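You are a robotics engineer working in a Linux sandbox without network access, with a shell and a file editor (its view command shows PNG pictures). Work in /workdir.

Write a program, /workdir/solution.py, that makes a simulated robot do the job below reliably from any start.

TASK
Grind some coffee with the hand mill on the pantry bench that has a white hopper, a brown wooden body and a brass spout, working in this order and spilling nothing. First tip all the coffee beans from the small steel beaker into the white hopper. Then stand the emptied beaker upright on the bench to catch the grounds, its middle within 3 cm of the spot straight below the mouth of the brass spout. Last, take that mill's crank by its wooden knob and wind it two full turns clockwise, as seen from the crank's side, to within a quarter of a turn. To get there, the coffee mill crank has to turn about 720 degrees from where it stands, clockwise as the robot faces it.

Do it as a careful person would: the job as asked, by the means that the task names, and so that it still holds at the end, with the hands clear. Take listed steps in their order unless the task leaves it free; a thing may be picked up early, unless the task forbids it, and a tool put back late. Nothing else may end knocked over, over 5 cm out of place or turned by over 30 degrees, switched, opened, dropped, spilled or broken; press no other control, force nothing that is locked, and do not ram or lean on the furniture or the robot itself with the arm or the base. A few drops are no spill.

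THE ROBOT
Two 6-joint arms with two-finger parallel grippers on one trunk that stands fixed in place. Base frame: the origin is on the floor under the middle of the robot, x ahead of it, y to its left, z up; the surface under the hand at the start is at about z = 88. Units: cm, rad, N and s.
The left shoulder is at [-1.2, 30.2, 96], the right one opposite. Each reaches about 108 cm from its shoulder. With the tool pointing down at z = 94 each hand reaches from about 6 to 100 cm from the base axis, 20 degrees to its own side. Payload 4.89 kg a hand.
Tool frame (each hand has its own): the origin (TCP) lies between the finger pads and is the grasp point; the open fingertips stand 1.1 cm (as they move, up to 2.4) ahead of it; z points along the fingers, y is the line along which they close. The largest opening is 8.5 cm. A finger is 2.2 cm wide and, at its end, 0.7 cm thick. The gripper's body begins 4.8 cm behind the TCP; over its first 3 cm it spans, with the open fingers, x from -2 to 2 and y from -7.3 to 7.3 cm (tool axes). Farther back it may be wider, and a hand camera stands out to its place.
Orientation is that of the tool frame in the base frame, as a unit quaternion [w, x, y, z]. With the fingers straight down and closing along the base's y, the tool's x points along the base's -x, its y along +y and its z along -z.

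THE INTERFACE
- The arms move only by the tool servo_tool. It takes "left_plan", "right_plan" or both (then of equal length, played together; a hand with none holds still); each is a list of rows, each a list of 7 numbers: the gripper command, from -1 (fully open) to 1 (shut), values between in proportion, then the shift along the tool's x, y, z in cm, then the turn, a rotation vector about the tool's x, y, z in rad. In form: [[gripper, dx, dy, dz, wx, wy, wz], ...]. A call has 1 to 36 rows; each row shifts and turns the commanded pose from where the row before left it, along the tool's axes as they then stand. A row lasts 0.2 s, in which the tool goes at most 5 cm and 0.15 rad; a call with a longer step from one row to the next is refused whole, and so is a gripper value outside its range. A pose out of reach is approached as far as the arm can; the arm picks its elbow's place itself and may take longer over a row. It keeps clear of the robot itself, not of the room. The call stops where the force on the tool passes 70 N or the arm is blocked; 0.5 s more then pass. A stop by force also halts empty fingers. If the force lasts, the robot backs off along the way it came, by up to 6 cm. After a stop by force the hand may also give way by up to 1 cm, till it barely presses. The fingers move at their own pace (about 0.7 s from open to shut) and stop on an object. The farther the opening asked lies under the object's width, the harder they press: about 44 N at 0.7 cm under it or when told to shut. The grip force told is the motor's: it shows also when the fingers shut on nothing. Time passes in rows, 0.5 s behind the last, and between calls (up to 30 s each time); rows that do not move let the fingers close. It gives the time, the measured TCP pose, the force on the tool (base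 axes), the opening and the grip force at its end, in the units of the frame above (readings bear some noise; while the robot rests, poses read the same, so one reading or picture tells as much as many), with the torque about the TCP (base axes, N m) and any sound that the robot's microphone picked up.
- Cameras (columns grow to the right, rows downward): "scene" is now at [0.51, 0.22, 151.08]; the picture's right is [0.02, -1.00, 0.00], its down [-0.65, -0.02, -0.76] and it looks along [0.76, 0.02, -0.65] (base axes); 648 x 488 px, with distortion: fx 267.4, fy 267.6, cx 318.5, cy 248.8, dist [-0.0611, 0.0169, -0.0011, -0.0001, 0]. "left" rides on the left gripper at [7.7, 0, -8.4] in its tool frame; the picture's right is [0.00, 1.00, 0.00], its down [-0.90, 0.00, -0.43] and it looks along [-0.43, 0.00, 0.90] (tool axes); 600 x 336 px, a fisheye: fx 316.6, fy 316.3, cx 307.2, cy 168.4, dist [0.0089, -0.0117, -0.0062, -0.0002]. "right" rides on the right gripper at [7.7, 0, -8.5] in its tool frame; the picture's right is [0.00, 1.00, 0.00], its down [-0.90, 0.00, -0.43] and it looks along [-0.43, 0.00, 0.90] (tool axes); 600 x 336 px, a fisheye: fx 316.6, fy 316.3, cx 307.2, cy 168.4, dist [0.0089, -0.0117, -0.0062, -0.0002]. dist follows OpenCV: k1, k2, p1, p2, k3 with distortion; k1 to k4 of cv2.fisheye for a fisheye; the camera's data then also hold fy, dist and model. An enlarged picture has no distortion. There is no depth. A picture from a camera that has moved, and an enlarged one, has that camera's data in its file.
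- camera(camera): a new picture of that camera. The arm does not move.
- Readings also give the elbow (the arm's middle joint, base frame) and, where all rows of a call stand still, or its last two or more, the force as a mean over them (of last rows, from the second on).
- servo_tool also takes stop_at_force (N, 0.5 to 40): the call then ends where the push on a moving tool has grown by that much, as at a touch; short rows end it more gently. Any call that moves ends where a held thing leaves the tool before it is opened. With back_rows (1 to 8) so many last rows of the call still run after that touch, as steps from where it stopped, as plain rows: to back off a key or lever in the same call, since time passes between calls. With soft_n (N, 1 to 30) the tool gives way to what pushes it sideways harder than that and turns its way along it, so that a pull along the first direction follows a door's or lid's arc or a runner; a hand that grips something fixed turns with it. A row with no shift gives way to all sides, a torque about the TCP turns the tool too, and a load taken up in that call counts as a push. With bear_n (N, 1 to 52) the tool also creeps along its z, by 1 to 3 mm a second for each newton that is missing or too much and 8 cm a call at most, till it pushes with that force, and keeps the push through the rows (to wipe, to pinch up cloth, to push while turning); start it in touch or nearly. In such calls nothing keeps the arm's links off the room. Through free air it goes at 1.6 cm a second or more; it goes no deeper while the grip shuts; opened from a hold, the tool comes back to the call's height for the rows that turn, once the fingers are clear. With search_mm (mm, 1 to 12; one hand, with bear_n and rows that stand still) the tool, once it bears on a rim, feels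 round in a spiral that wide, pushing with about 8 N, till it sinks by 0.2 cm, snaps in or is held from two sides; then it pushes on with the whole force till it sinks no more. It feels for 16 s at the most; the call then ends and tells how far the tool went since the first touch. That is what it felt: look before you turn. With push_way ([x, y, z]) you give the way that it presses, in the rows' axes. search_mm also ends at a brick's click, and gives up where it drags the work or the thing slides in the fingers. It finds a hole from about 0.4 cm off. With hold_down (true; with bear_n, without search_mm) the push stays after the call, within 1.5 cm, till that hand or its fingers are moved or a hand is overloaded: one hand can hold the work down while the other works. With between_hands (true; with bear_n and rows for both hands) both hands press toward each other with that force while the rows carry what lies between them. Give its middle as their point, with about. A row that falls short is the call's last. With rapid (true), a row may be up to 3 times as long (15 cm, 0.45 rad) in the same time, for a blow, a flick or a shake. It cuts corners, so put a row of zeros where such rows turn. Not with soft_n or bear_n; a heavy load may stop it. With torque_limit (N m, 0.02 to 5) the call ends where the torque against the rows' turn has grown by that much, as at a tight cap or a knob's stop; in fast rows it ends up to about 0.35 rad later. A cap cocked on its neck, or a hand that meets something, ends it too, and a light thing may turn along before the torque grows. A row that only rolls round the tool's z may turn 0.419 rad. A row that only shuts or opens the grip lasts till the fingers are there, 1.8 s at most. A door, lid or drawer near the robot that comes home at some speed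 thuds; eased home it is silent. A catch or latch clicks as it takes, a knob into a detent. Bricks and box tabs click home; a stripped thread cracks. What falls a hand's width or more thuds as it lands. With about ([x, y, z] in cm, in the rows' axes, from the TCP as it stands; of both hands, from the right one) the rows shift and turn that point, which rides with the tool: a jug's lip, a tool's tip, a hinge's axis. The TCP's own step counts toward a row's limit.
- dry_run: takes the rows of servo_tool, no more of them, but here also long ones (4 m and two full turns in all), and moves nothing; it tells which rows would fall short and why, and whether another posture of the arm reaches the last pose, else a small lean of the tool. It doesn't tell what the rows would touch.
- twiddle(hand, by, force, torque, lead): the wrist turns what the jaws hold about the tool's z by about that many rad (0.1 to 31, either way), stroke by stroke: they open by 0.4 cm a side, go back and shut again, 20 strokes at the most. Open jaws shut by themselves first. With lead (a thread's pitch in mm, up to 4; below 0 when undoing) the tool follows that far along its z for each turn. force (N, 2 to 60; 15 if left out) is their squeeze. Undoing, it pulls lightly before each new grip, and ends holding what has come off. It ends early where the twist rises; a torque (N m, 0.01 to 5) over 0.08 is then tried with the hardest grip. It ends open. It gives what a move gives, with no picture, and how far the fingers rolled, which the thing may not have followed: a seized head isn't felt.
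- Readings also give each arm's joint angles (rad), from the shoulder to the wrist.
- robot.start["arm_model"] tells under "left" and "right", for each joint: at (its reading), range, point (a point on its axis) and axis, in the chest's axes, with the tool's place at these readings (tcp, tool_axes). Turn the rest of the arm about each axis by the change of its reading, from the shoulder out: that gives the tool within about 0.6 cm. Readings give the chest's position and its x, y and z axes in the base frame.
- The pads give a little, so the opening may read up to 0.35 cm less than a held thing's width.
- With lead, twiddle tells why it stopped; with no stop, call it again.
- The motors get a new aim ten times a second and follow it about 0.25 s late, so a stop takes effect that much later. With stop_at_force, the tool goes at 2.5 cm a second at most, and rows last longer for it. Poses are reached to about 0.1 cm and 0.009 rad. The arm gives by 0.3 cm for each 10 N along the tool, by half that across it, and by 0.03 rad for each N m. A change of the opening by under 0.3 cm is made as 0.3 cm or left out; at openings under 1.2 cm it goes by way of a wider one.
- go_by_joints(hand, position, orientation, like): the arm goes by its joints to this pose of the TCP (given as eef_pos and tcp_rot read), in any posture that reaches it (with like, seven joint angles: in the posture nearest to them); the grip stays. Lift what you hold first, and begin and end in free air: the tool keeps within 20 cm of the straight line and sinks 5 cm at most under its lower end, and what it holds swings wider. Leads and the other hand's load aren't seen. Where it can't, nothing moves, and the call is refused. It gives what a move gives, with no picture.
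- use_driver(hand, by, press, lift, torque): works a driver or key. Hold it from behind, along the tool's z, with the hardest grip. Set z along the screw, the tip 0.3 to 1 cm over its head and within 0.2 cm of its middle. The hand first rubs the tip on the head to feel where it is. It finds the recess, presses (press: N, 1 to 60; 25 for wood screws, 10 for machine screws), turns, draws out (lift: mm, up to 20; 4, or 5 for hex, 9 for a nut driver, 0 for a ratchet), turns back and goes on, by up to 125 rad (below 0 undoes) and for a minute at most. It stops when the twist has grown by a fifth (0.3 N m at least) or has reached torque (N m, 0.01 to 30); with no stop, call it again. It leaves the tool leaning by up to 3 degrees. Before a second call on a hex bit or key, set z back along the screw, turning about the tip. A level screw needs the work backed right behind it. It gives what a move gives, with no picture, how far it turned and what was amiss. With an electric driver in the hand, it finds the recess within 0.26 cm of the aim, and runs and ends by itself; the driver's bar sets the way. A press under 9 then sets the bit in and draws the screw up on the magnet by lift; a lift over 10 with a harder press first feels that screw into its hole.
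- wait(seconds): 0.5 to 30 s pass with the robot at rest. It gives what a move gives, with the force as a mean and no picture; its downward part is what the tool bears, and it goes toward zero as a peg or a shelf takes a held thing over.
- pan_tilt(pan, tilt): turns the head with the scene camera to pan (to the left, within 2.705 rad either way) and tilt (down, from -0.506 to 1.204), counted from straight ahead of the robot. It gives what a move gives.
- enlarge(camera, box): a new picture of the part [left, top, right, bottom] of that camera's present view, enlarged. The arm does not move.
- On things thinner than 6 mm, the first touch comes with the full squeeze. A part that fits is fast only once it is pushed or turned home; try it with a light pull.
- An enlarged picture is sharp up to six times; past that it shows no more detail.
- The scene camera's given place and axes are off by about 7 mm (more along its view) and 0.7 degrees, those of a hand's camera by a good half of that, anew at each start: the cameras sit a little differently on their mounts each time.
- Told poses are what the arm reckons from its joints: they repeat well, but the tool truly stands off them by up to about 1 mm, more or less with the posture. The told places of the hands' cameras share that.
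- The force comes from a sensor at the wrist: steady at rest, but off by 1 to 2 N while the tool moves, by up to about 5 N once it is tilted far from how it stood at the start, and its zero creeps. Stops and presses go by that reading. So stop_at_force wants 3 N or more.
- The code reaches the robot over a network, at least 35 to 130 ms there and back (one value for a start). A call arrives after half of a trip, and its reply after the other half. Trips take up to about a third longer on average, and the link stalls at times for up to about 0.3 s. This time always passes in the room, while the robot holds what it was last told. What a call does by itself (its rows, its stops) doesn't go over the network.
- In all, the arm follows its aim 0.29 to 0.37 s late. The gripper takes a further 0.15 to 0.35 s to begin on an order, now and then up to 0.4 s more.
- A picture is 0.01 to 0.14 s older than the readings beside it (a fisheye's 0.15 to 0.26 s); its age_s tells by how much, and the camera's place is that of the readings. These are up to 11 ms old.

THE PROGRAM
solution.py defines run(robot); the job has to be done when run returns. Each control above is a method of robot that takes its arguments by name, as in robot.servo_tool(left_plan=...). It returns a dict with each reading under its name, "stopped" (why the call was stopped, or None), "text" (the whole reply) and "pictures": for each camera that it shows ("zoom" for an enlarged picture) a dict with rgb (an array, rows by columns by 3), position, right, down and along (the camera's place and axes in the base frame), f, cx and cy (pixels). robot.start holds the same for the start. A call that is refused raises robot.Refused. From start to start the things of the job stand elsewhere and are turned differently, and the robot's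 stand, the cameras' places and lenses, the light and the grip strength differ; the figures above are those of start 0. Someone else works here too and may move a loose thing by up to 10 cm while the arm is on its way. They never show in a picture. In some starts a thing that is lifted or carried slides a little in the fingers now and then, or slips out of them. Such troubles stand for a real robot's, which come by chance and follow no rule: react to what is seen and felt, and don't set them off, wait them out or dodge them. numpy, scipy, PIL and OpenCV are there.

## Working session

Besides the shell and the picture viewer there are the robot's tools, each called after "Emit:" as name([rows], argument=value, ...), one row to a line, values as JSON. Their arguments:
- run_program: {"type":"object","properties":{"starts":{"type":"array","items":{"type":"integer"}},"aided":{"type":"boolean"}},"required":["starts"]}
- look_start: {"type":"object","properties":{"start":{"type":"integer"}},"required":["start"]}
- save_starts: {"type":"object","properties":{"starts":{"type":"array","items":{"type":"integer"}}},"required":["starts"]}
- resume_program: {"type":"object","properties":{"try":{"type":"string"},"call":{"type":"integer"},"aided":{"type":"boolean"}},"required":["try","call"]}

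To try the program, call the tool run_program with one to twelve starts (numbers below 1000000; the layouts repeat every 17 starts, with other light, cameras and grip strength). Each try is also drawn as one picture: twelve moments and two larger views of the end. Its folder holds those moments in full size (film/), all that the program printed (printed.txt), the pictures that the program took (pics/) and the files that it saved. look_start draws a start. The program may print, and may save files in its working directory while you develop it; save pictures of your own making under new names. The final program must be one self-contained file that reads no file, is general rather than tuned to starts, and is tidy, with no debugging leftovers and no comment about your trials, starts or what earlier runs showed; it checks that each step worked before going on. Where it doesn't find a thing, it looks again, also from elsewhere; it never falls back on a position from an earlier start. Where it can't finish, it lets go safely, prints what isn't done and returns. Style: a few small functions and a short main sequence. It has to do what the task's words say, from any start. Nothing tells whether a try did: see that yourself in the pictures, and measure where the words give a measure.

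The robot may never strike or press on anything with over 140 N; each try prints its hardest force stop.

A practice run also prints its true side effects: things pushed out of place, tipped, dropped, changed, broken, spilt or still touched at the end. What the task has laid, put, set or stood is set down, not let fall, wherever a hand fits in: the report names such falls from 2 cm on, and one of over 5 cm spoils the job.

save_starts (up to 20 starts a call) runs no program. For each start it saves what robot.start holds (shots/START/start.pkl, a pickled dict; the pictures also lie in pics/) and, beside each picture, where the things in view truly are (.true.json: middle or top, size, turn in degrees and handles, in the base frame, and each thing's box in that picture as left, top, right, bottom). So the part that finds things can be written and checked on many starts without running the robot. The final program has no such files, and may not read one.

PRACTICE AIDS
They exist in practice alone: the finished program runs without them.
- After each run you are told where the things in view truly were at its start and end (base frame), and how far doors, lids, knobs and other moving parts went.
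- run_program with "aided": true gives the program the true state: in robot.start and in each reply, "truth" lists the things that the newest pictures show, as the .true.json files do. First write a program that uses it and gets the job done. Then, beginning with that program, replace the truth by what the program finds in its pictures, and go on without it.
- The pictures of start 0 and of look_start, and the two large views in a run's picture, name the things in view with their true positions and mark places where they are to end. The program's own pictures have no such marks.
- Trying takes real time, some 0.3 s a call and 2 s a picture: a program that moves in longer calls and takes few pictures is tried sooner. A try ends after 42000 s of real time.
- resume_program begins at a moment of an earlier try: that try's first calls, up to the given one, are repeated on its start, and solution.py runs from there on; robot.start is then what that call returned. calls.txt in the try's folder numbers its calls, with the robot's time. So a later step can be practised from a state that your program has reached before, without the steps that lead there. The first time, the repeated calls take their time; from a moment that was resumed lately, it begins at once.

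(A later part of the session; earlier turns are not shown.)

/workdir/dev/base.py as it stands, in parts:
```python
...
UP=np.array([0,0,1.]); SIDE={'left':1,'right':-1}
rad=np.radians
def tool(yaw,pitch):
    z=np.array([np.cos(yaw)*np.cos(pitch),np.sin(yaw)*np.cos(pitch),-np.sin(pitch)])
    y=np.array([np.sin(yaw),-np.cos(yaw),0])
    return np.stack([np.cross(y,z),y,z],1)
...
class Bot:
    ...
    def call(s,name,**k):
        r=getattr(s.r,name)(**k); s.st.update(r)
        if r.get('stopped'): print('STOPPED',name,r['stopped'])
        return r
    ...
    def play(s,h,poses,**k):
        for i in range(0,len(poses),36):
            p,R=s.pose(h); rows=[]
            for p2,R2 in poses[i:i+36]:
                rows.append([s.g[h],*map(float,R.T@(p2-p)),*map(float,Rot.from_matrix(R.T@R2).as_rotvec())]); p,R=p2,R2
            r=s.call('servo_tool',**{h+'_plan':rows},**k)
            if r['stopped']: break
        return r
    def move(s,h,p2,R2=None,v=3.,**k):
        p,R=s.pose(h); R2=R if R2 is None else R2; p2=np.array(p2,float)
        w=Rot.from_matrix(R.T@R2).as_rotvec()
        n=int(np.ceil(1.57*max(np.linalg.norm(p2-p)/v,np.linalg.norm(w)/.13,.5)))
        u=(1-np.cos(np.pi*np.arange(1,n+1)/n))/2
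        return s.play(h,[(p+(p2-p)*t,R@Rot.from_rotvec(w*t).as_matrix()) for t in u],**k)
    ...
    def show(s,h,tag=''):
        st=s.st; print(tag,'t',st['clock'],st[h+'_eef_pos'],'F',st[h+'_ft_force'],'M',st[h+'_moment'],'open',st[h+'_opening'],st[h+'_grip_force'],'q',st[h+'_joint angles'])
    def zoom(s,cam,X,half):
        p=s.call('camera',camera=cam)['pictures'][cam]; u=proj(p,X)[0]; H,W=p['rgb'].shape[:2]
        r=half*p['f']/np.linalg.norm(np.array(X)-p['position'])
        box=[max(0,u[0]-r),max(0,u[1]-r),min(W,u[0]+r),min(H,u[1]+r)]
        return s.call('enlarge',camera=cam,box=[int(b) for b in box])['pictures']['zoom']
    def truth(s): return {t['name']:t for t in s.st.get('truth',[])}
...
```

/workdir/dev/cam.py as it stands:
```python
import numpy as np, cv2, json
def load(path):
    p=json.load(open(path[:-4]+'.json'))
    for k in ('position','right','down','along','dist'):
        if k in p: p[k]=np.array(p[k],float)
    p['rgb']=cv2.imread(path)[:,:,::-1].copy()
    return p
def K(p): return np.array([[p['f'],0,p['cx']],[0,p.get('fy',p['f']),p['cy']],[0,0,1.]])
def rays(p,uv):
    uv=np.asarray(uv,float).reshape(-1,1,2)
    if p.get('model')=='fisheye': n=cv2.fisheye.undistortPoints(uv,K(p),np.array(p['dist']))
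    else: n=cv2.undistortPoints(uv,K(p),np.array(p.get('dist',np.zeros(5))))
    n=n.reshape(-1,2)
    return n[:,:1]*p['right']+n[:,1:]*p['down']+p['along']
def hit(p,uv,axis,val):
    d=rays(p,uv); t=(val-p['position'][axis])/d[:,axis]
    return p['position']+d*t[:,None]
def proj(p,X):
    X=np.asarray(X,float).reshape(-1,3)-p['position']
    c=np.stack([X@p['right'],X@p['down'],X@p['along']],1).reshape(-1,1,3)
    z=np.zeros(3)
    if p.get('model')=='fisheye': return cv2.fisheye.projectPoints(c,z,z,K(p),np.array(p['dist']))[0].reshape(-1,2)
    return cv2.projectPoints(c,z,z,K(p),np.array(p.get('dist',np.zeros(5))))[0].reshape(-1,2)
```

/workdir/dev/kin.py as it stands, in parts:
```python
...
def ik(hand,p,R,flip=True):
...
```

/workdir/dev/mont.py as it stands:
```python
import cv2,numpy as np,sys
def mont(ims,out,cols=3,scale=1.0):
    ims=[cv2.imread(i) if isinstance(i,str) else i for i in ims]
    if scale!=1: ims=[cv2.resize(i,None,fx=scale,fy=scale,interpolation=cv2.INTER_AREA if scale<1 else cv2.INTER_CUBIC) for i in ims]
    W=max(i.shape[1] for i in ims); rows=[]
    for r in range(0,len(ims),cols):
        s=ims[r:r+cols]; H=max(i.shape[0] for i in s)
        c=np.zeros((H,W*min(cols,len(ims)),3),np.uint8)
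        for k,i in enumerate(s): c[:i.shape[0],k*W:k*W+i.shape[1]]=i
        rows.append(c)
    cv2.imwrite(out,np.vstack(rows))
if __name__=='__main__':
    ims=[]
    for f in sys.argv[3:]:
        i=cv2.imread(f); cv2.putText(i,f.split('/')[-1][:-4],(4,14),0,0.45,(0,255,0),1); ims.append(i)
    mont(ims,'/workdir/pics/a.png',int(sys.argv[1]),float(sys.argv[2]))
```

View /workdir/pics/a.png

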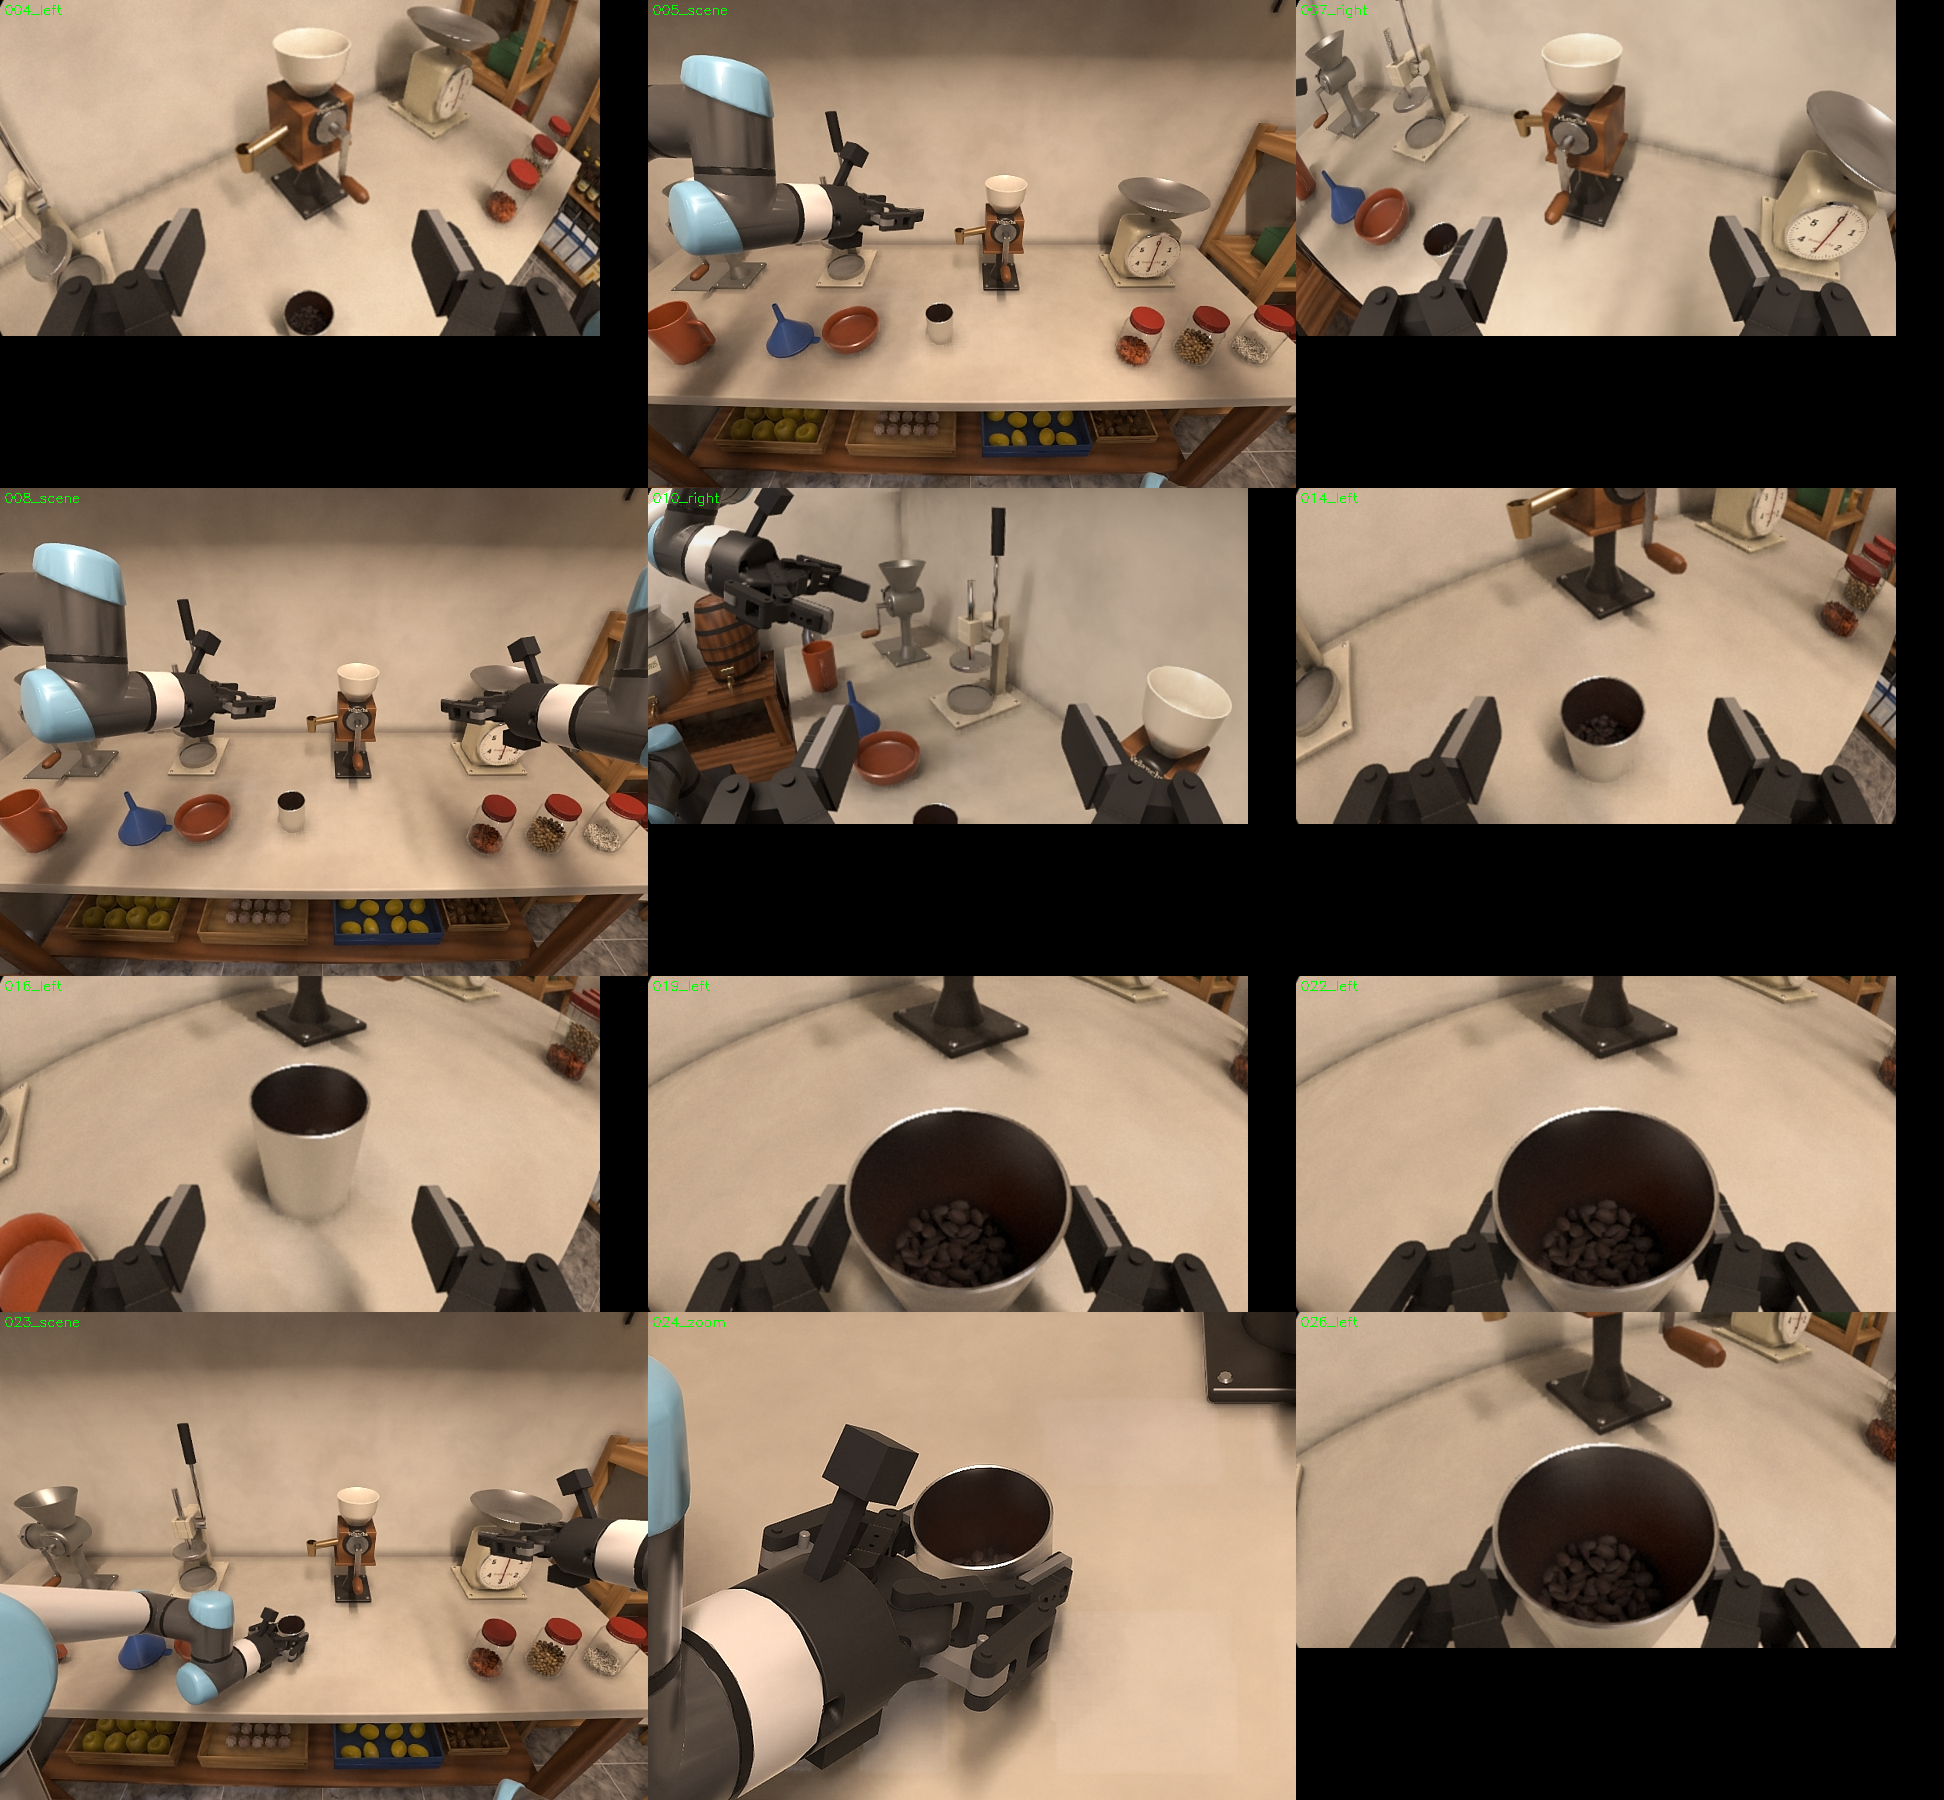

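```bash
cd /workdir; cat dev/base.py > solution.py; cat >> solution.py <<'EOF'
def run(robot):
    B=Bot(robot); m=np.array([80,-10,88.]); B.g['left']=1
    p,R=B.pose('left')
    axis=R.T@UP; rim=axis*2.55
    def pose(roll,h,back=1.5,yaw=-35,pitch=15):
        Rr=tool(rad(yaw),rad(pitch))@Rot.from_rotvec([0,0,rad(roll)]).as_matrix()
        a=Rr@axis; d=np.array([a[0],a[1],0]); d/=np.linalg.norm(d)
        low=np.cross(np.cross(UP,d),a); lip=Rr@rim+3.35*low
        return m+(32+h)*UP-back*d-lip,Rr
    B.move('right',[62,-28,132],tool(rad(45),rad(5)))
    B.move('left',[56,7,128],v=3)
    B.move('left',*pose(35,7.5),v=2); B.show('left','over')
    H=lambda r:np.interp(r,[35,60,80,110,150],[7.5,4.5,3.5,3,2.5])
    r0=35
    for r1 in (60,80,90,100,110,120,135,150):
        B.play('left',[pose(r,H(r)) for r in np.arange(r0+2.5,r1+.1,2.5)]); r0=r1
        B.show('left',f'roll {r1}'); B.call('camera',camera='left'); B.call('camera',camera='right'); t=B.truth()['beaker of coffee beans']; print(t, [l for l in B.st['text'].split('\n') if 'sound' in l or 'hear' in l])
    B.zoom('scene',m+33*UP,14)
    B.play('left',[pose(r,H(r)) for r in np.arange(145,34,-5)])
    B.move('left',[66,3,131],tool(rad(-35),rad(20))); B.call('camera',camera='left')
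    B.move('right',[74,-16,136],tool(rad(45),rad(35))); B.call('camera',camera='right')
    B.move('right',[45,-30,128],tool(rad(20),rad(20)))
EOF
```

```text
(no output)
```

Emit:
resume_program(try="004_start3", call=22, aided=true)

```text
start 3: the program crashed; ended at 42 s after 7 calls; force stops 0; side effects: bean cup is still touched; picture: runs/005_start3/film.png
truly, at the start (base frame, cm): beaker of coffee beans middle [56.2, 7.1, 92.3], turned -138.0 degrees; coffee mill middle [80.0, -5.8, 104.0], turned -90.0 degrees; coffee mill spout top [80.0, 2.7, 88.0], turned -90.0 degrees; coffee mill crank middle [69.3, -10.0, 102.2], turned to 0.0 degrees (shut 0.0, open 360.0)
truly, at the end (base frame, cm): beaker of coffee beans middle [81.7, -4.3, 126.1], turned -149.0 degrees; coffee mill middle [80.0, -5.8, 104.0], turned -90.0 degrees; coffee mill spout top [80.0, 2.7, 88.0], turned -90.0 degrees; coffee mill crank middle [69.3, -10.0, 102.2], turned to 0.0 degrees (shut 0.0, open 360.0); lid middle [50.0, -40.0, 100.4], turned -90.0 degrees; scale pan middle [83.0, -55.0, 113.2], slid to 0.0 (shut -0.1, open 2.1); burger press lever middle [86.0, 35.1, 123.0], turned to 0.0 degrees (shut 0.0, open 100.0); screw jar of lentils middle [50.0, -40.0, 94.4], turned -90.0 degrees; lid middle [50.0, -55.0, 100.4], turned -90.0 degrees
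truly, parts that move: coffee mill crank turns from 0 (shut) to 360 (open) degrees: 0 at the start, 0 to 0 on the way, 0 at the end; burger press lever turns from 0 (shut) to 100 (open) degrees: 0 at the start, 0 to 0 on the way, 0 at the end; burger press ram slides from 0 (shut) to 85 (open) mm: 0 at the start, 0 to 0 on the way, 0 at the end; scale pan slides from -1 (shut) to 21 (open) mm: 0 at the start, 0 to 0 on the way, 0 at the end
over t 40.7 [81.19, -4.79, 127.23] F [-4.1, 1.5, -0.7] M [-0.09, -0.04, 0.11] open 6.44 42.1 q [0.332, 0.897, 0.0, 0.117, -0.829, -1.306, -0.621]
roll 60 t 41.7 [81.4, -4.89, 127.17] F [-3.5, 1.0, -0.3] M [-0.04, 0.0, 0.13] open 6.44 42.3 q [0.333, 0.939, 0.0, 0.035, -0.867, -1.311, -0.634]
{'name': 'beaker of coffee beans', 'centre': [81.7, -4.3, 126.1], 'size': [6.8, 6.6, 8.5], 'yaw': -149.0, 'tilt': 31, 'foot_top_z': [120.5, 131.6]} []
Traceback (most recent call last):
  File "solution.py", line 75, in run
    B.play('left',[pose(r,H(r)) for r in np.arange(r0+2.5,r1+.1,2.5)]); r0=r1
    ~~~~~~^^^^^^^^^^^^^^^^^^^^^^^^^^^^^^^^^^^^^^^^^^^^^^^^^^^^^^^^^^^^
  File "solution.py", line 32, in play
    r=s.call('servo_tool',**{h+'_plan':rows},**k)
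  File "solution.py", line 23, in call
    r=getattr(s.r,name)(**k); s.st.update(r)
Refused: row 1 steps farther than a row can; nothing moved
```

```bash
cd /workdir; ls . dev runs runs/005_start3/pics; cd dev; python3 -c "
from cam import *
from kin import *
import cv2
from mont import mont
out=[]
for f,p0,R,box in [('../runs/004_start3/pics/005_scene.png',np.array([49.98,12,128.01]),tool(np.radians(-35),np.radians(20)),(130,130,290,270)),('../runs/004_start3/pics/010_right.png',np.array([49.98,12,128.01]),tool(np.radians(-35),np.radians(20)),(50,0,230,160))]:
    p=load(f); im=cv2.resize(np.clip(255*(p['rgb'][box[1]:box[3],box[0]:box[2],::-1]/255.)**.6,0,255).astype(np.uint8),None,fx=5,fy=5,interpolation=cv2.INTER_CUBIC)
    for x in range(-8,11,2):
        for z in range(-16,3,2):
            u=(proj(p,p0+R@[x,0,z])[0]-box[:2]+.5)*5
            cv2.circle(im,tuple(u.astype(int)),3 if x and z else 5,(0,255,0) if x%4==0 and z%4==0 else (0,0,255),-1)
    out.append(im)
mont(out,'../pics/a.png',2)
"
```

```text
.:
dev
pics
runs
shots
solution.py
start0

dev:
an1.py
base.py
cam.py
kin.py
mont.py

runs:
002_start0
003_start0
004_start3
005_start3

runs/005_start3/pics:
027_left.json
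027_left.png
034_left.json
034_left.png
035_right.json
035_right.png
```

View /workdir/pics/a.png

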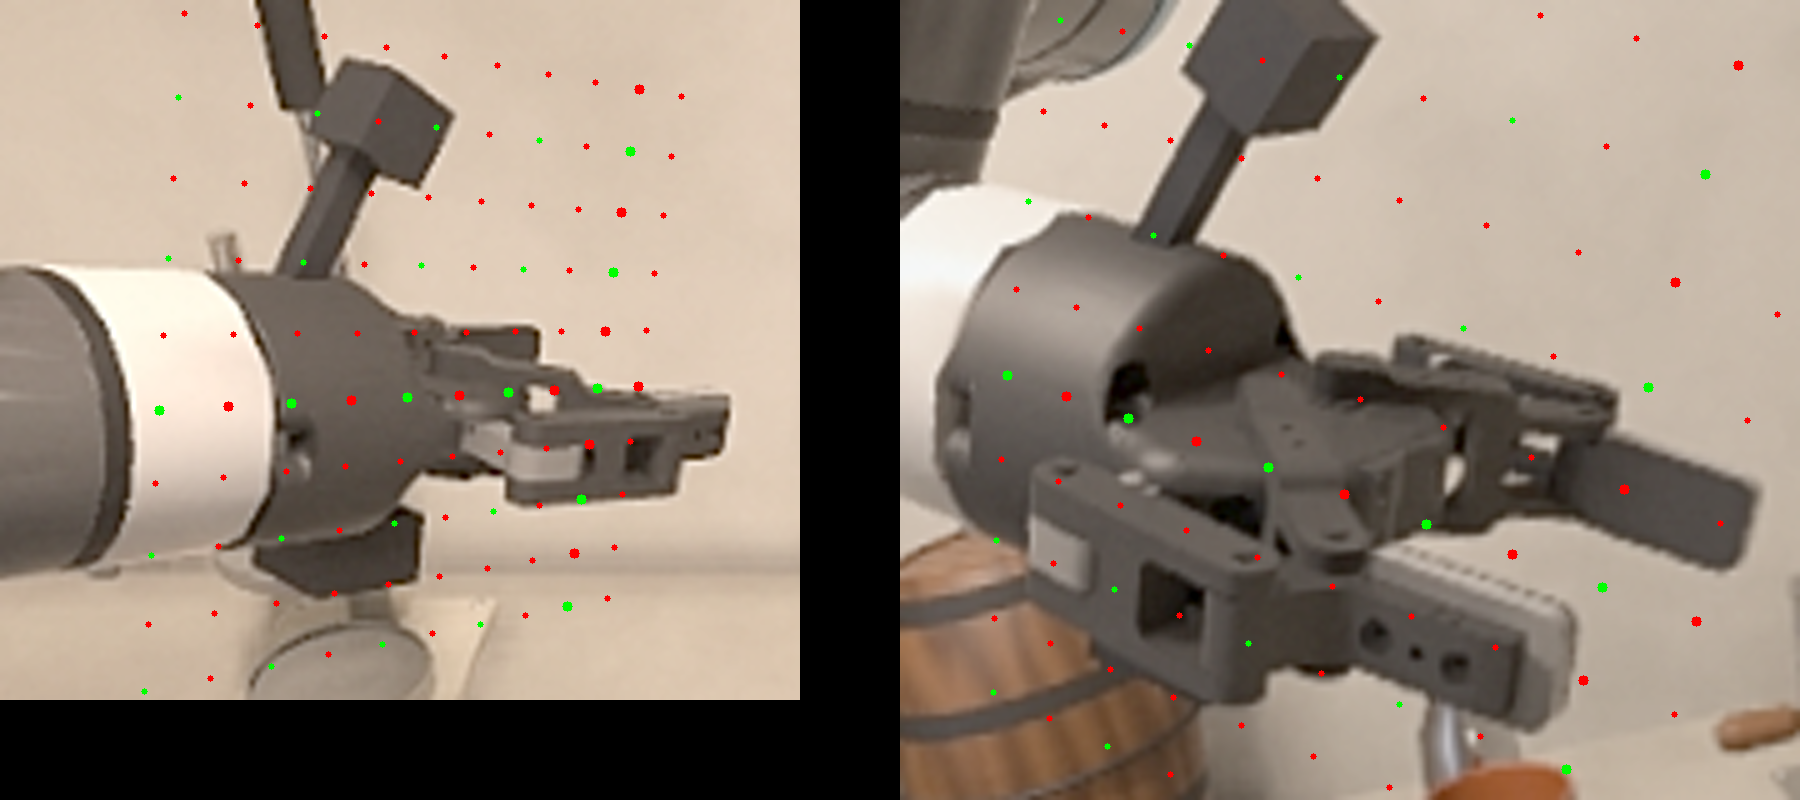

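```bash
cd /workdir/dev; cat > an2.py <<'EOF'
from kin import *
np.set_printoptions(precision=1,suppress=True,linewidth=200)
rad=np.radians
def box(x,y,z,n=6): return np.array(np.meshgrid(np.linspace(*x,n),np.linspace(*y,n),np.linspace(*z,n))).reshape(3,-1).T
def gripper():
    a=np.linspace(0,2*np.pi,24)
    P=[box((-1.1,1.1),(3.2,4.7),(-2.5,2)),box((-2,2),(3.2,6),(-3,-1.2)),box((-2,2),(0,7.1),(-8,-3),8)]
    P+= [p*[1,-1,1] for p in P]
    P+=[box((6,10),(-1.6,1.6),(-12,-7.7)),box((-5.6,-3),(-2.5,2.5),(-13,-7.5))]+[np.stack([4*np.cos(a),4*np.sin(a),a*0+z],1) for z in range(-24,-7,2)]
    return np.vstack(P)
G=gripper()
def plan(m,phi,depth,yaw,pitch,roll,back,margin=1.2):
    axis=np.array([np.cos(rad(phi)),0,-np.sin(rad(phi))]); rim=axis*depth
    e=np.array([0,1,0.]); f=np.cross(axis,e); a=np.linspace(0,2*np.pi,36)[:,None]
    cup=np.vstack([rim-h*axis+3.35*(np.cos(a)*e+np.sin(a)*f) for h in np.linspace(0,8.5,12)])
    R=tool(rad(yaw),rad(pitch))@Rot.from_rotvec([0,0,rad(roll)]).as_matrix()
    A=R@axis; d=np.array([A[0],A[1],0]); d/=np.linalg.norm(d)
    lip=R@rim+3.35*np.cross(np.cross(UP,d),A)
    P=np.vstack([G,cup])@R.T-lip-back*d
    near=np.hypot(P[:,0],P[:,1])<5.5+margin
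    h=max(margin-P[near,2].min(),margin)
    p=np.array([*m,120+h])-back*d-lip
    r=ik('left',p,R)
    return np.degrees(np.arccos(A[2])),h,np.degrees(np.arctan2(d[1],d[0])),(r[0] if r else None),p
if __name__=='__main__':
  for phi,pitch in((20,15),(20,5),(15,10),(15,5),(12,8),(10,10)):
    for sg in (1,-1):
        print('phi',phi,'pitch',pitch,'sign',sg)
        row=''
        for roll in (35,50,65,80,95,110,125,140):
            t,h,d,q,p=plan((80,-10),phi,3.,-35,pitch,sg*roll,2)
            row+=f'{t:.0f} h{h:.1f} d{d:.0f} e{q[3] if q is not None else -1:.2f}| '
        print('  ',row)
EOF
python3 an2.py
```

```text
phi 20 pitch 15 sign 1
   34 h7.6 d-139 e-1.00| 48 h6.5 d-139 e-1.00| 62 h5.9 d-140 e-1.00| 76 h4.9 d-142 e-1.00| 89 h4.1 d-146 e-1.00| 103 h3.6 d-150 e-1.00| 116 h2.8 d-156 e-1.00| 127 h1.8 d-166 e-1.00| 
phi 20 pitch 15 sign -1
   34 h7.6 d69 e-1.00| 48 h6.5 d69 e-1.00| 62 h5.9 d70 e-1.00| 76 h4.9 d72 e-1.00| 89 h4.1 d76 e-1.00| 103 h3.6 d80 e-1.00| 116 h2.8 d86 e-1.00| 127 h1.8 d96 e-1.00| 
phi 20 pitch 5 sign 1
   37 h7.4 d-152 e0.17| 51 h6.9 d-147 e0.20| 65 h6.4 d-145 e0.19| 79 h5.5 d-144 e0.23| 93 h4.7 d-145 e0.28| 107 h4.2 d-148 e0.31| 120 h3.5 d-152 e0.37| 133 h2.5 d-159 e0.45| 
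phi 20 pitch 5 sign -1
   37 h7.4 d82 e0.17| 51 h6.9 d77 e0.20| 65 h6.4 d75 e0.19| 79 h5.5 d74 e0.24| 93 h4.7 d75 e0.28| 107 h4.2 d78 e0.31| 120 h3.5 d82 e0.37| 133 h2.5 d89 e0.45| 
phi 15 pitch 10 sign 1
   34 h7.6 d-137 e-1.00| 49 h6.7 d-136 e-1.00| 63 h6.2 d-137 e-1.00| 78 h5.2 d-138 e-1.00| 92 h4.4 d-141 e-1.00| 106 h3.9 d-144 e-1.00| 120 h3.1 d-149 e-1.00| 133 h2.2 d-157 e0.16| 
phi 15 pitch 10 sign -1
   34 h7.6 d67 e-1.00| 49 h6.7 d66 e-1.00| 63 h6.2 d67 e-1.00| 78 h5.2 d68 e-1.00| 92 h4.4 d71 e-1.00| 106 h3.9 d74 e-1.00| 120 h3.1 d79 e-1.00| 133 h2.2 d87 e0.16| 
phi 15 pitch 5 sign 1
   36 h7.5 d-144 e0.31| 50 h7.0 d-140 e0.31| 65 h6.5 d-139 e0.29| 79 h5.5 d-139 e0.31| 94 h4.6 d-140 e0.34| 108 h4.2 d-143 e0.35| 122 h3.4 d-146 e0.40| 136 h2.5 d-152 e0.48| 
phi 15 pitch 5 sign -1
   36 h7.5 d74 e0.31| 50 h7.0 d70 e0.31| 65 h6.5 d69 e0.29| 79 h5.5 d69 e0.31| 94 h4.6 d70 e0.34| 108 h4.2 d73 e0.35| 122 h3.4 d76 e0.40| 136 h2.5 d82 e0.48| 
phi 12 pitch 8 sign 1
   35 h7.6 d-135 e0.24| 49 h6.9 d-134 e0.20| 64 h6.3 d-135 e0.11| 79 h5.3 d-136 e0.13| 93 h4.4 d-138 e0.15| 108 h4.0 d-140 e0.15| 122 h3.3 d-145 e0.24| 135 h2.3 d-151 e0.35| 
phi 12 pitch 8 sign -1
   35 h7.6 d65 e0.25| 49 h6.9 d64 e0.21| 64 h6.3 d65 e0.12| 79 h5.3 d66 e0.14| 93 h4.4 d68 e0.15| 108 h4.0 d70 e0.16| 122 h3.3 d75 e0.24| 135 h2.3 d81 e0.35| 
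phi 10 pitch 10 sign 1
   34 h7.6 d-128 e0.19| 49 h6.7 d-130 e0.08| 64 h6.2 d-131 e-1.00| 79 h5.1 d-133 e-1.00| 93 h4.3 d-136 e-1.00| 108 h3.8 d-139 e-1.00| 122 h3.1 d-143 e-1.00| 135 h2.2 d-151 e0.22| 
phi 10 pitch 10 sign -1
   34 h7.6 d58 e0.20| 49 h6.7 d60 e0.09| 64 h6.2 d61 e-1.00| 79 h5.1 d63 e-1.00| 93 h4.3 d66 e-1.00| 108 h3.8 d69 e-1.00| 122 h3.1 d73 e-1.00| 135 h2.2 d81 e0.22| 
```

```bash
cd /workdir; cat dev/base.py > solution.py; cat >> solution.py <<'EOF'
def run(robot):
    B=Bot(robot); m=np.array([80,-10,88.]); B.g['left']=1
    p,R=B.pose('left')
    axis=R.T@UP; rim=axis*2.55
    def pose(roll,h,yaw=-35,pitch=3):
        Rr=tool(rad(yaw),rad(pitch))@Rot.from_rotvec([0,0,rad(roll)]).as_matrix()
        a=Rr@axis; d=np.array([a[0],a[1],0]); d/=np.linalg.norm(d)
        low=np.cross(np.cross(UP,d),a); lip=Rr@rim+3.35*low
        return m+(32+h)*UP+np.array([-.3,1.8,0])-lip,Rr
    B.move('right',[62,-28,134],tool(rad(45),rad(0)))
    B.move('left',[56,7,128],v=3)
    B.move('left',*pose(35,7.5),v=2); B.show('left','over')
    H=lambda r:np.interp(r,[35,65,95,125,150],[7.5,6.3,4.7,3.5,2.5])
    r0=35
    for r1 in (60,80,90,100,110,120,135,150):
        B.play('left',[pose(r,H(r)) for r in np.arange(r0+2.5,r1+.1,2.5)]); r0=r1
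        B.show('left',f'roll {r1}'); B.call('camera',camera='left'); B.call('camera',camera='right'); t=B.truth()['beaker of coffee beans']; print(t, [k for k in B.st if 'sound' in k or 'hear' in k])
    B.zoom('scene',m+33*UP,14)
    B.play('left',[pose(r,H(r)) for r in np.arange(145,34,-5)])
    B.move('left',[66,3,131],tool(rad(-35),rad(20))); B.call('camera',camera='left')
    B.move('right',[72,-18,132],tool(rad(45),rad(30))); B.call('camera',camera='right')
    B.move('right',[45,-30,128],tool(rad(20),rad(20)))
EOF
```

```text
(no output)
```

Emit:
resume_program(try="004_start3", call=22, aided=true)

```text
start 3: the program ran to its end; ended at 72 s after 35 calls; force stops 0; side effects: none; picture: runs/006_start3/film.png
truly, at the start (base frame, cm): beaker of coffee beans middle [56.2, 7.1, 92.3], turned -138.0 degrees; coffee mill middle [80.0, -5.8, 104.0], turned -90.0 degrees; coffee mill spout top [80.0, 2.7, 88.0], turned -90.0 degrees; coffee mill crank middle [69.3, -10.0, 102.2], turned to 0.0 degrees (shut 0.0, open 360.0)
truly, at the end (base frame, cm): beaker of coffee beans middle [67.5, 3.5, 92.3], turned -137.0 degrees; coffee mill middle [80.0, -5.8, 104.0], turned -90.0 degrees; coffee mill spout top [80.0, 2.7, 88.0], turned -90.0 degrees; coffee mill crank middle [69.3, -10.0, 102.2], turned to -0.0 degrees (shut 0.0, open 360.0); lid middle [50.0, -40.0, 100.4], turned -90.0 degrees; screw jar of lentils middle [50.0, -40.0, 94.4], turned -90.0 degrees; lid middle [50.0, -55.0, 100.4], turned -90.0 degrees; burger press lever middle [86.0, 35.1, 123.0], turned to 0.0 degrees (shut 0.0, open 100.0); screw jar of chickpeas middle [50.0, -55.0, 94.4], turned -90.0 degrees
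truly, parts that move: coffee mill crank turns from 0 (shut) to 360 (open) degrees: 0 at the start, 0 to 0 on the way, -0 at the end; burger press ram slides from 0 (shut) to 85 (open) mm: 0 at the start, 0 to 0 on the way, 0 at the end; scale pan slides from -1 (shut) to 21 (open) mm: 0 at the start, 0 to 0 on the way, 0 at the end; burger press lever turns from 0 (shut) to 100 (open) degrees: 0 at the start, 0 to 0 on the way, 0 at the end
roll 60 t 44.2 [82.89, -6.03, 128.2] F [-3.0, 2.0, -0.4] M [-0.02, 0.12, -0.04] open 6.44 41.6 q [0.337, 0.731, 0.0, 0.531, -0.365, -1.297, -1.068]
{'name': 'beaker of coffee beans', 'centre': [83.7, -5.1, 127.5], 'size': [6.8, 6.6, 8.5], 'yaw': -157.0, 'tilt': 61, 'foot_top_z': [122.2, 132.8]} []
roll 80 t 46.7 [82.28, -6.43, 128.38] F [-2.6, 2.5, -0.4] M [-0.02, 0.13, -0.11] open 6.44 42.3 q [0.346, 0.719, 0.0, 0.55, -0.358, -1.307, -1.408]
{'name': 'beaker of coffee beans', 'centre': [83.2, -5.4, 128.1], 'size': [6.8, 6.6, 8.5], 'yaw': 166.0, 'tilt': 79, 'foot_top_z': [123.4, 132.9]} []
roll 90 t 48.3 [81.85, -6.71, 128.28] F [-3.6, 2.3, -0.1] M [0.01, 0.16, 0.0] open 6.44 42.0 q [0.351, 0.709, 0.0, 0.571, -0.346, -1.311, -1.585]
{'name': 'beaker of coffee beans', 'centre': [82.9, -5.7, 128.3], 'size': [6.8, 6.6, 8.5], 'yaw': 129.0, 'tilt': 89, 'foot_top_z': [124.0, 132.5]} []
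roll 100 t 50.0 [81.36, -7.01, 128.19] F [-3.4, 2.2, -0.6] M [-0.04, 0.1, -0.02] open 6.36 39.8 q [0.358, 0.698, 0.0, 0.59, -0.342, -1.318, -1.759]
{'name': 'beaker of coffee beans', 'centre': [81.7, -6.3, 128.3], 'size': [6.8, 6.6, 8.5], 'yaw': 101.0, 'tilt': 98, 'foot_top_z': [123.5, 133.2]} []
roll 110 t 51.6 [80.87, -7.48, 128.03] F [-3.1, 1.3, -1.1] M [-0.06, 0.04, 0.08] open 6.36 39.6 q [0.368, 0.682, 0.0, 0.627, -0.311, -1.326, -1.929]
{'name': 'beaker of coffee beans', 'centre': [81.2, -6.7, 128.4], 'size': [6.8, 6.6, 8.5], 'yaw': 86.0, 'tilt': 107, 'foot_top_z': [122.9, 133.8]} []
roll 120 t 53.3 [80.33, -7.83, 127.89] F [-3.5, 2.6, 0.1] M [0.01, 0.13, -0.05] open 6.36 39.7 q [0.375, 0.674, 0.0, 0.642, -0.309, -1.335, -2.107]
{'name': 'beaker of coffee beans', 'centre': [80.7, -7.1, 128.3], 'size': [6.8, 6.6, 8.5], 'yaw': 79.0, 'tilt': 116, 'foot_top_z': [122.4, 134.3]} []
roll 135 t 55.4 [79.54, -8.3, 127.21] F [-3.3, 2.0, 0.0] M [0.01, 0.13, 0.02] open 6.36 39.6 q [0.386, 0.654, 0.0, 0.691, -0.279, -1.34, -2.367]
{'name': 'beaker of coffee beans', 'centre': [79.8, -7.8, 127.9], 'size': [6.8, 6.6, 8.5], 'yaw': 72.0, 'tilt': 129, 'foot_top_z': [121.5, 134.2]} []
roll 150 t 57.5 [78.61, -8.46, 126.6] F [-3.0, 2.4, -0.3] M [0.0, 0.1, -0.06] open 6.36 39.6 q [0.4, 0.628, 0.0, 0.749, -0.253, -1.368, -2.632]
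{'name': 'beaker of coffee beans', 'centre': [78.8, -8.1, 127.4], 'size': [6.8, 6.6, 8.5], 'yaw': 70.0, 'tilt': 141, 'foot_top_z': [121.1, 133.7]} []
STOPPED servo_tool stopped in row 11 (left hand): the held thing left the tool; the commanded pose is now the measured one
```

```bash
cd /workdir; cat runs/006_start3/calls.txt | tail -36| tr '\n' ';'; python3 dev/mont.py 4 0.8 $(ls runs/006_start3/pics/*.png | tail -n +2)
```

```text
22 29.2 s camera;23 32.0 s servo_tool;24 35.9 s servo_tool;25 41.5 s servo_tool;26 44.2 s servo_tool;27 44.2 s camera;28 44.3 s camera;29 46.7 s servo_tool;30 46.7 s camera;31 46.8 s camera;32 48.3 s servo_tool;33 48.4 s camera;34 48.4 s camera;35 50.0 s servo_tool;36 50.0 s camera;37 50.1 s camera;38 51.6 s servo_tool;39 51.7 s camera;40 51.8 s camera;41 53.3 s servo_tool;42 53.4 s camera;43 53.4 s camera;44 55.4 s servo_tool;45 55.4 s camera;46 55.5 s camera;47 57.5 s servo_tool;48 57.5 s camera;49 57.6 s camera;50 57.6 s camera;51 57.7 s enlarge;52 63.1 s servo_tool;53 66.0 s servo_tool;54 66.0 s camera;55 68.2 s servo_tool;56 68.2 s camera;57 72.2 s servo_tool;
```

View /workdir/pics/a.png

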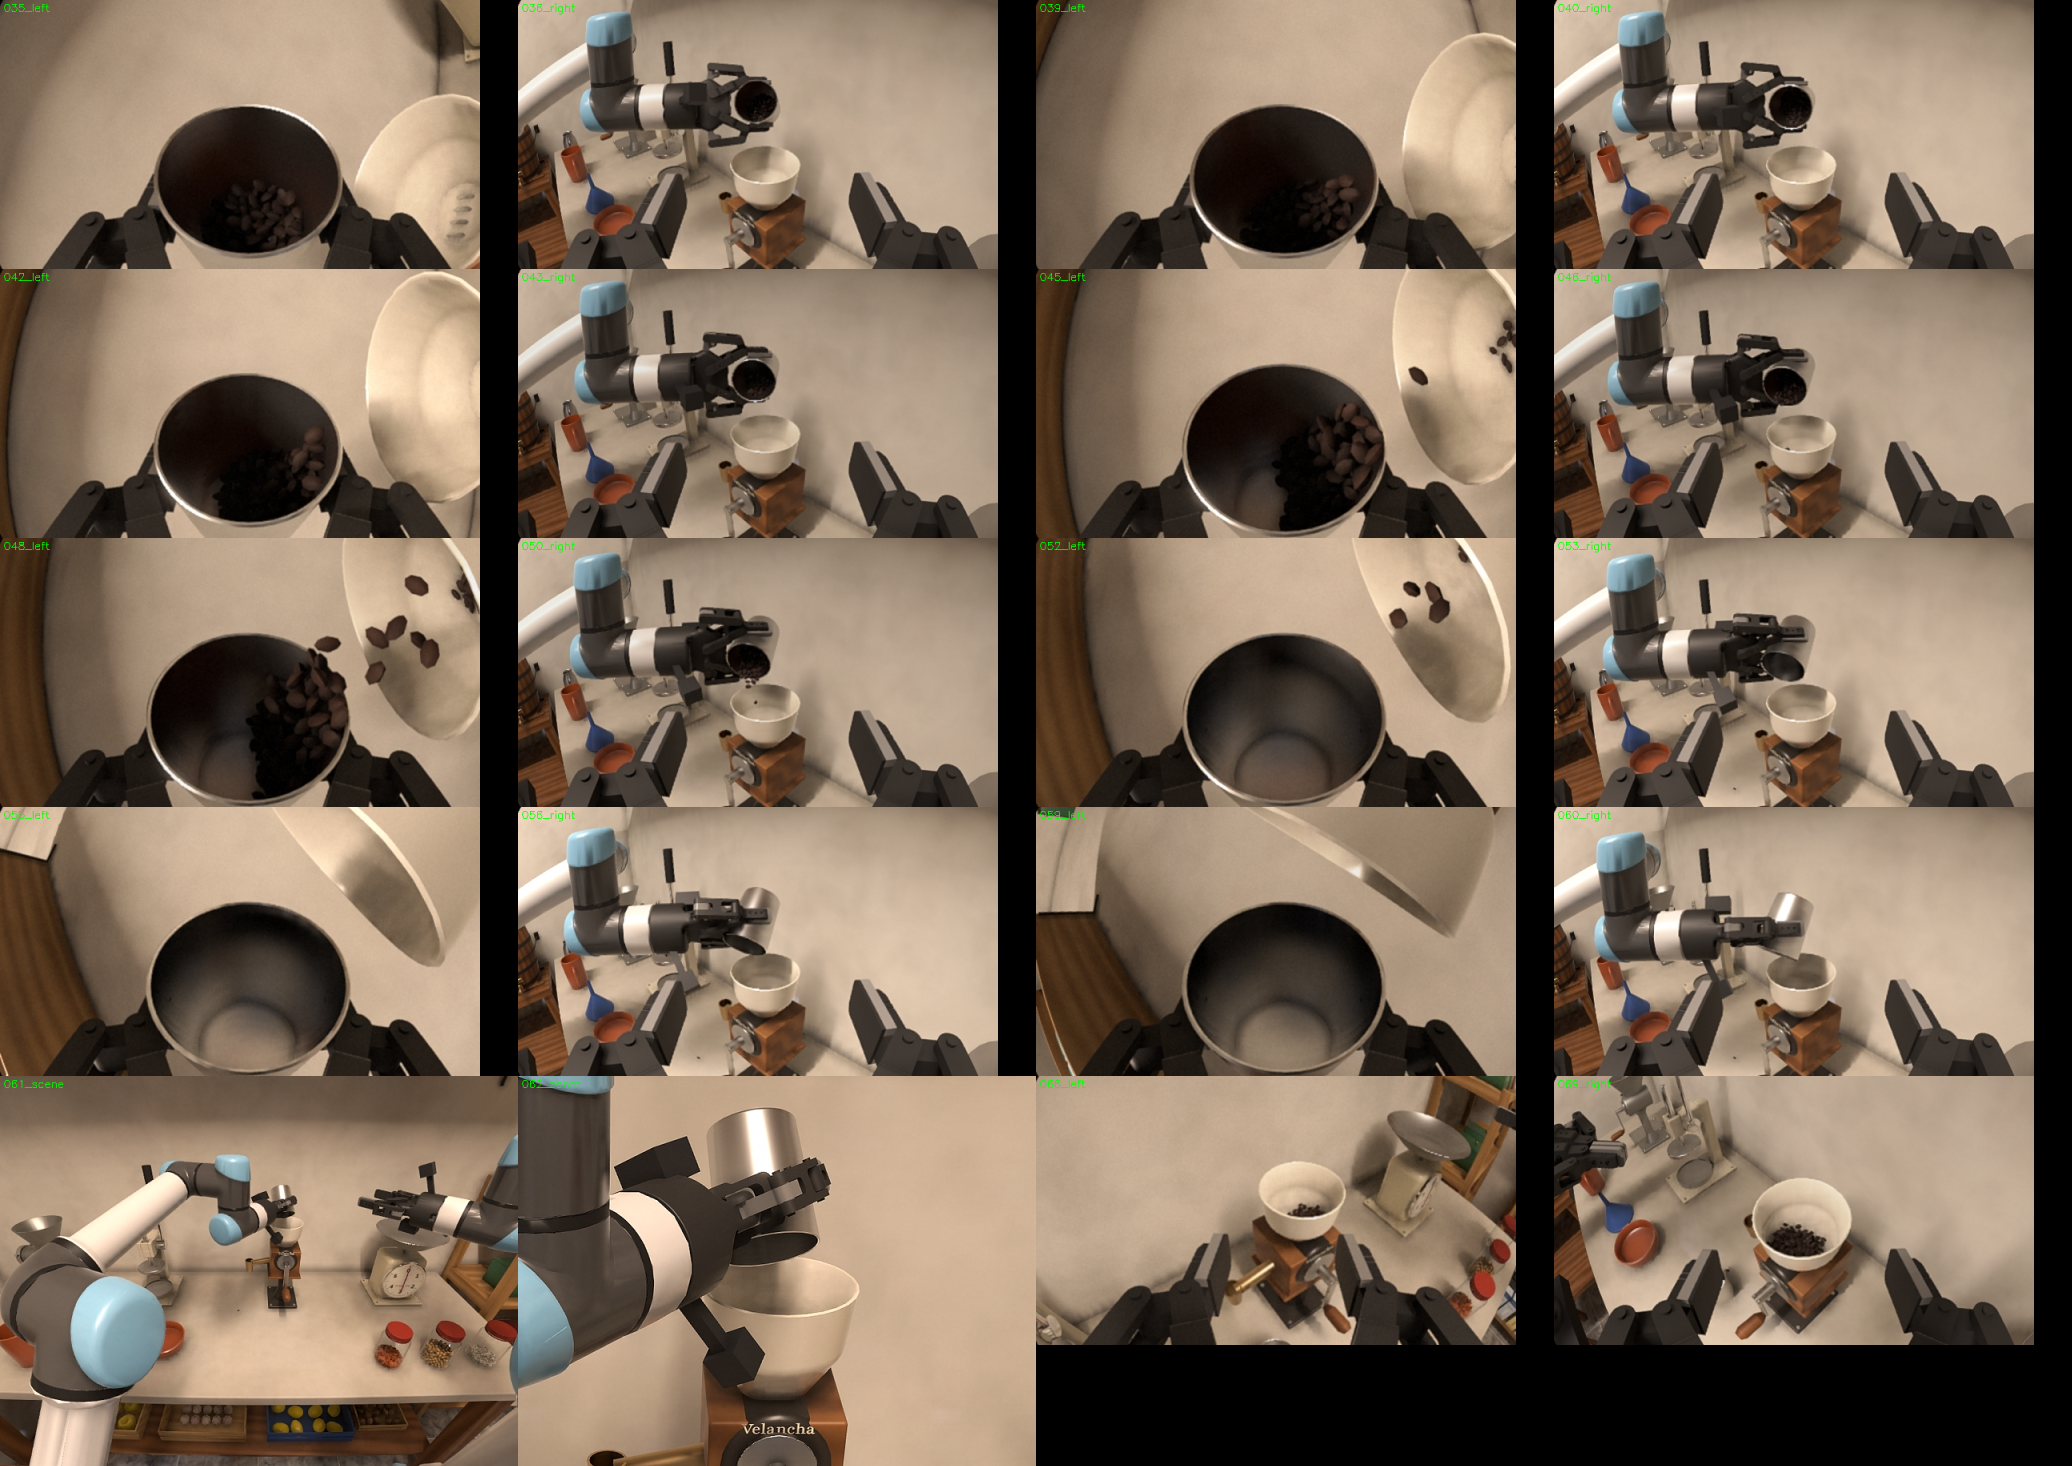

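```bash
cd /workdir; cat dev/base.py > solution.py; cat >> solution.py <<'EOF'
def run(robot):
    B=Bot(robot); B.g['left']=1
    p,R=B.pose('left'); p2=np.array([66,3,131.]); R2=tool(rad(-35),rad(20)); w=Rot.from_matrix(R.T@R2).as_rotvec()
    for t in np.linspace(0,1,9)[1:]:
        r=B.move('left',p+(p2-p)*t,R@Rot.from_rotvec(w*t).as_matrix())
        B.show('left'); q,Q=B.pose('left'); B.call('camera',camera='left'); t=B.truth().get('beaker of coffee beans')
        if t: print(Q.T@(t['centre']-q),t['centre'],t['tilt'])
        if r['stopped']: print(r['text']); break
    B.call('wait',seconds=1); B.show('left'); B.zoom('scene',[66,2,88],14); print(B.truth()['beaker of coffee beans'])
EOF
```

```text
(no output)
```

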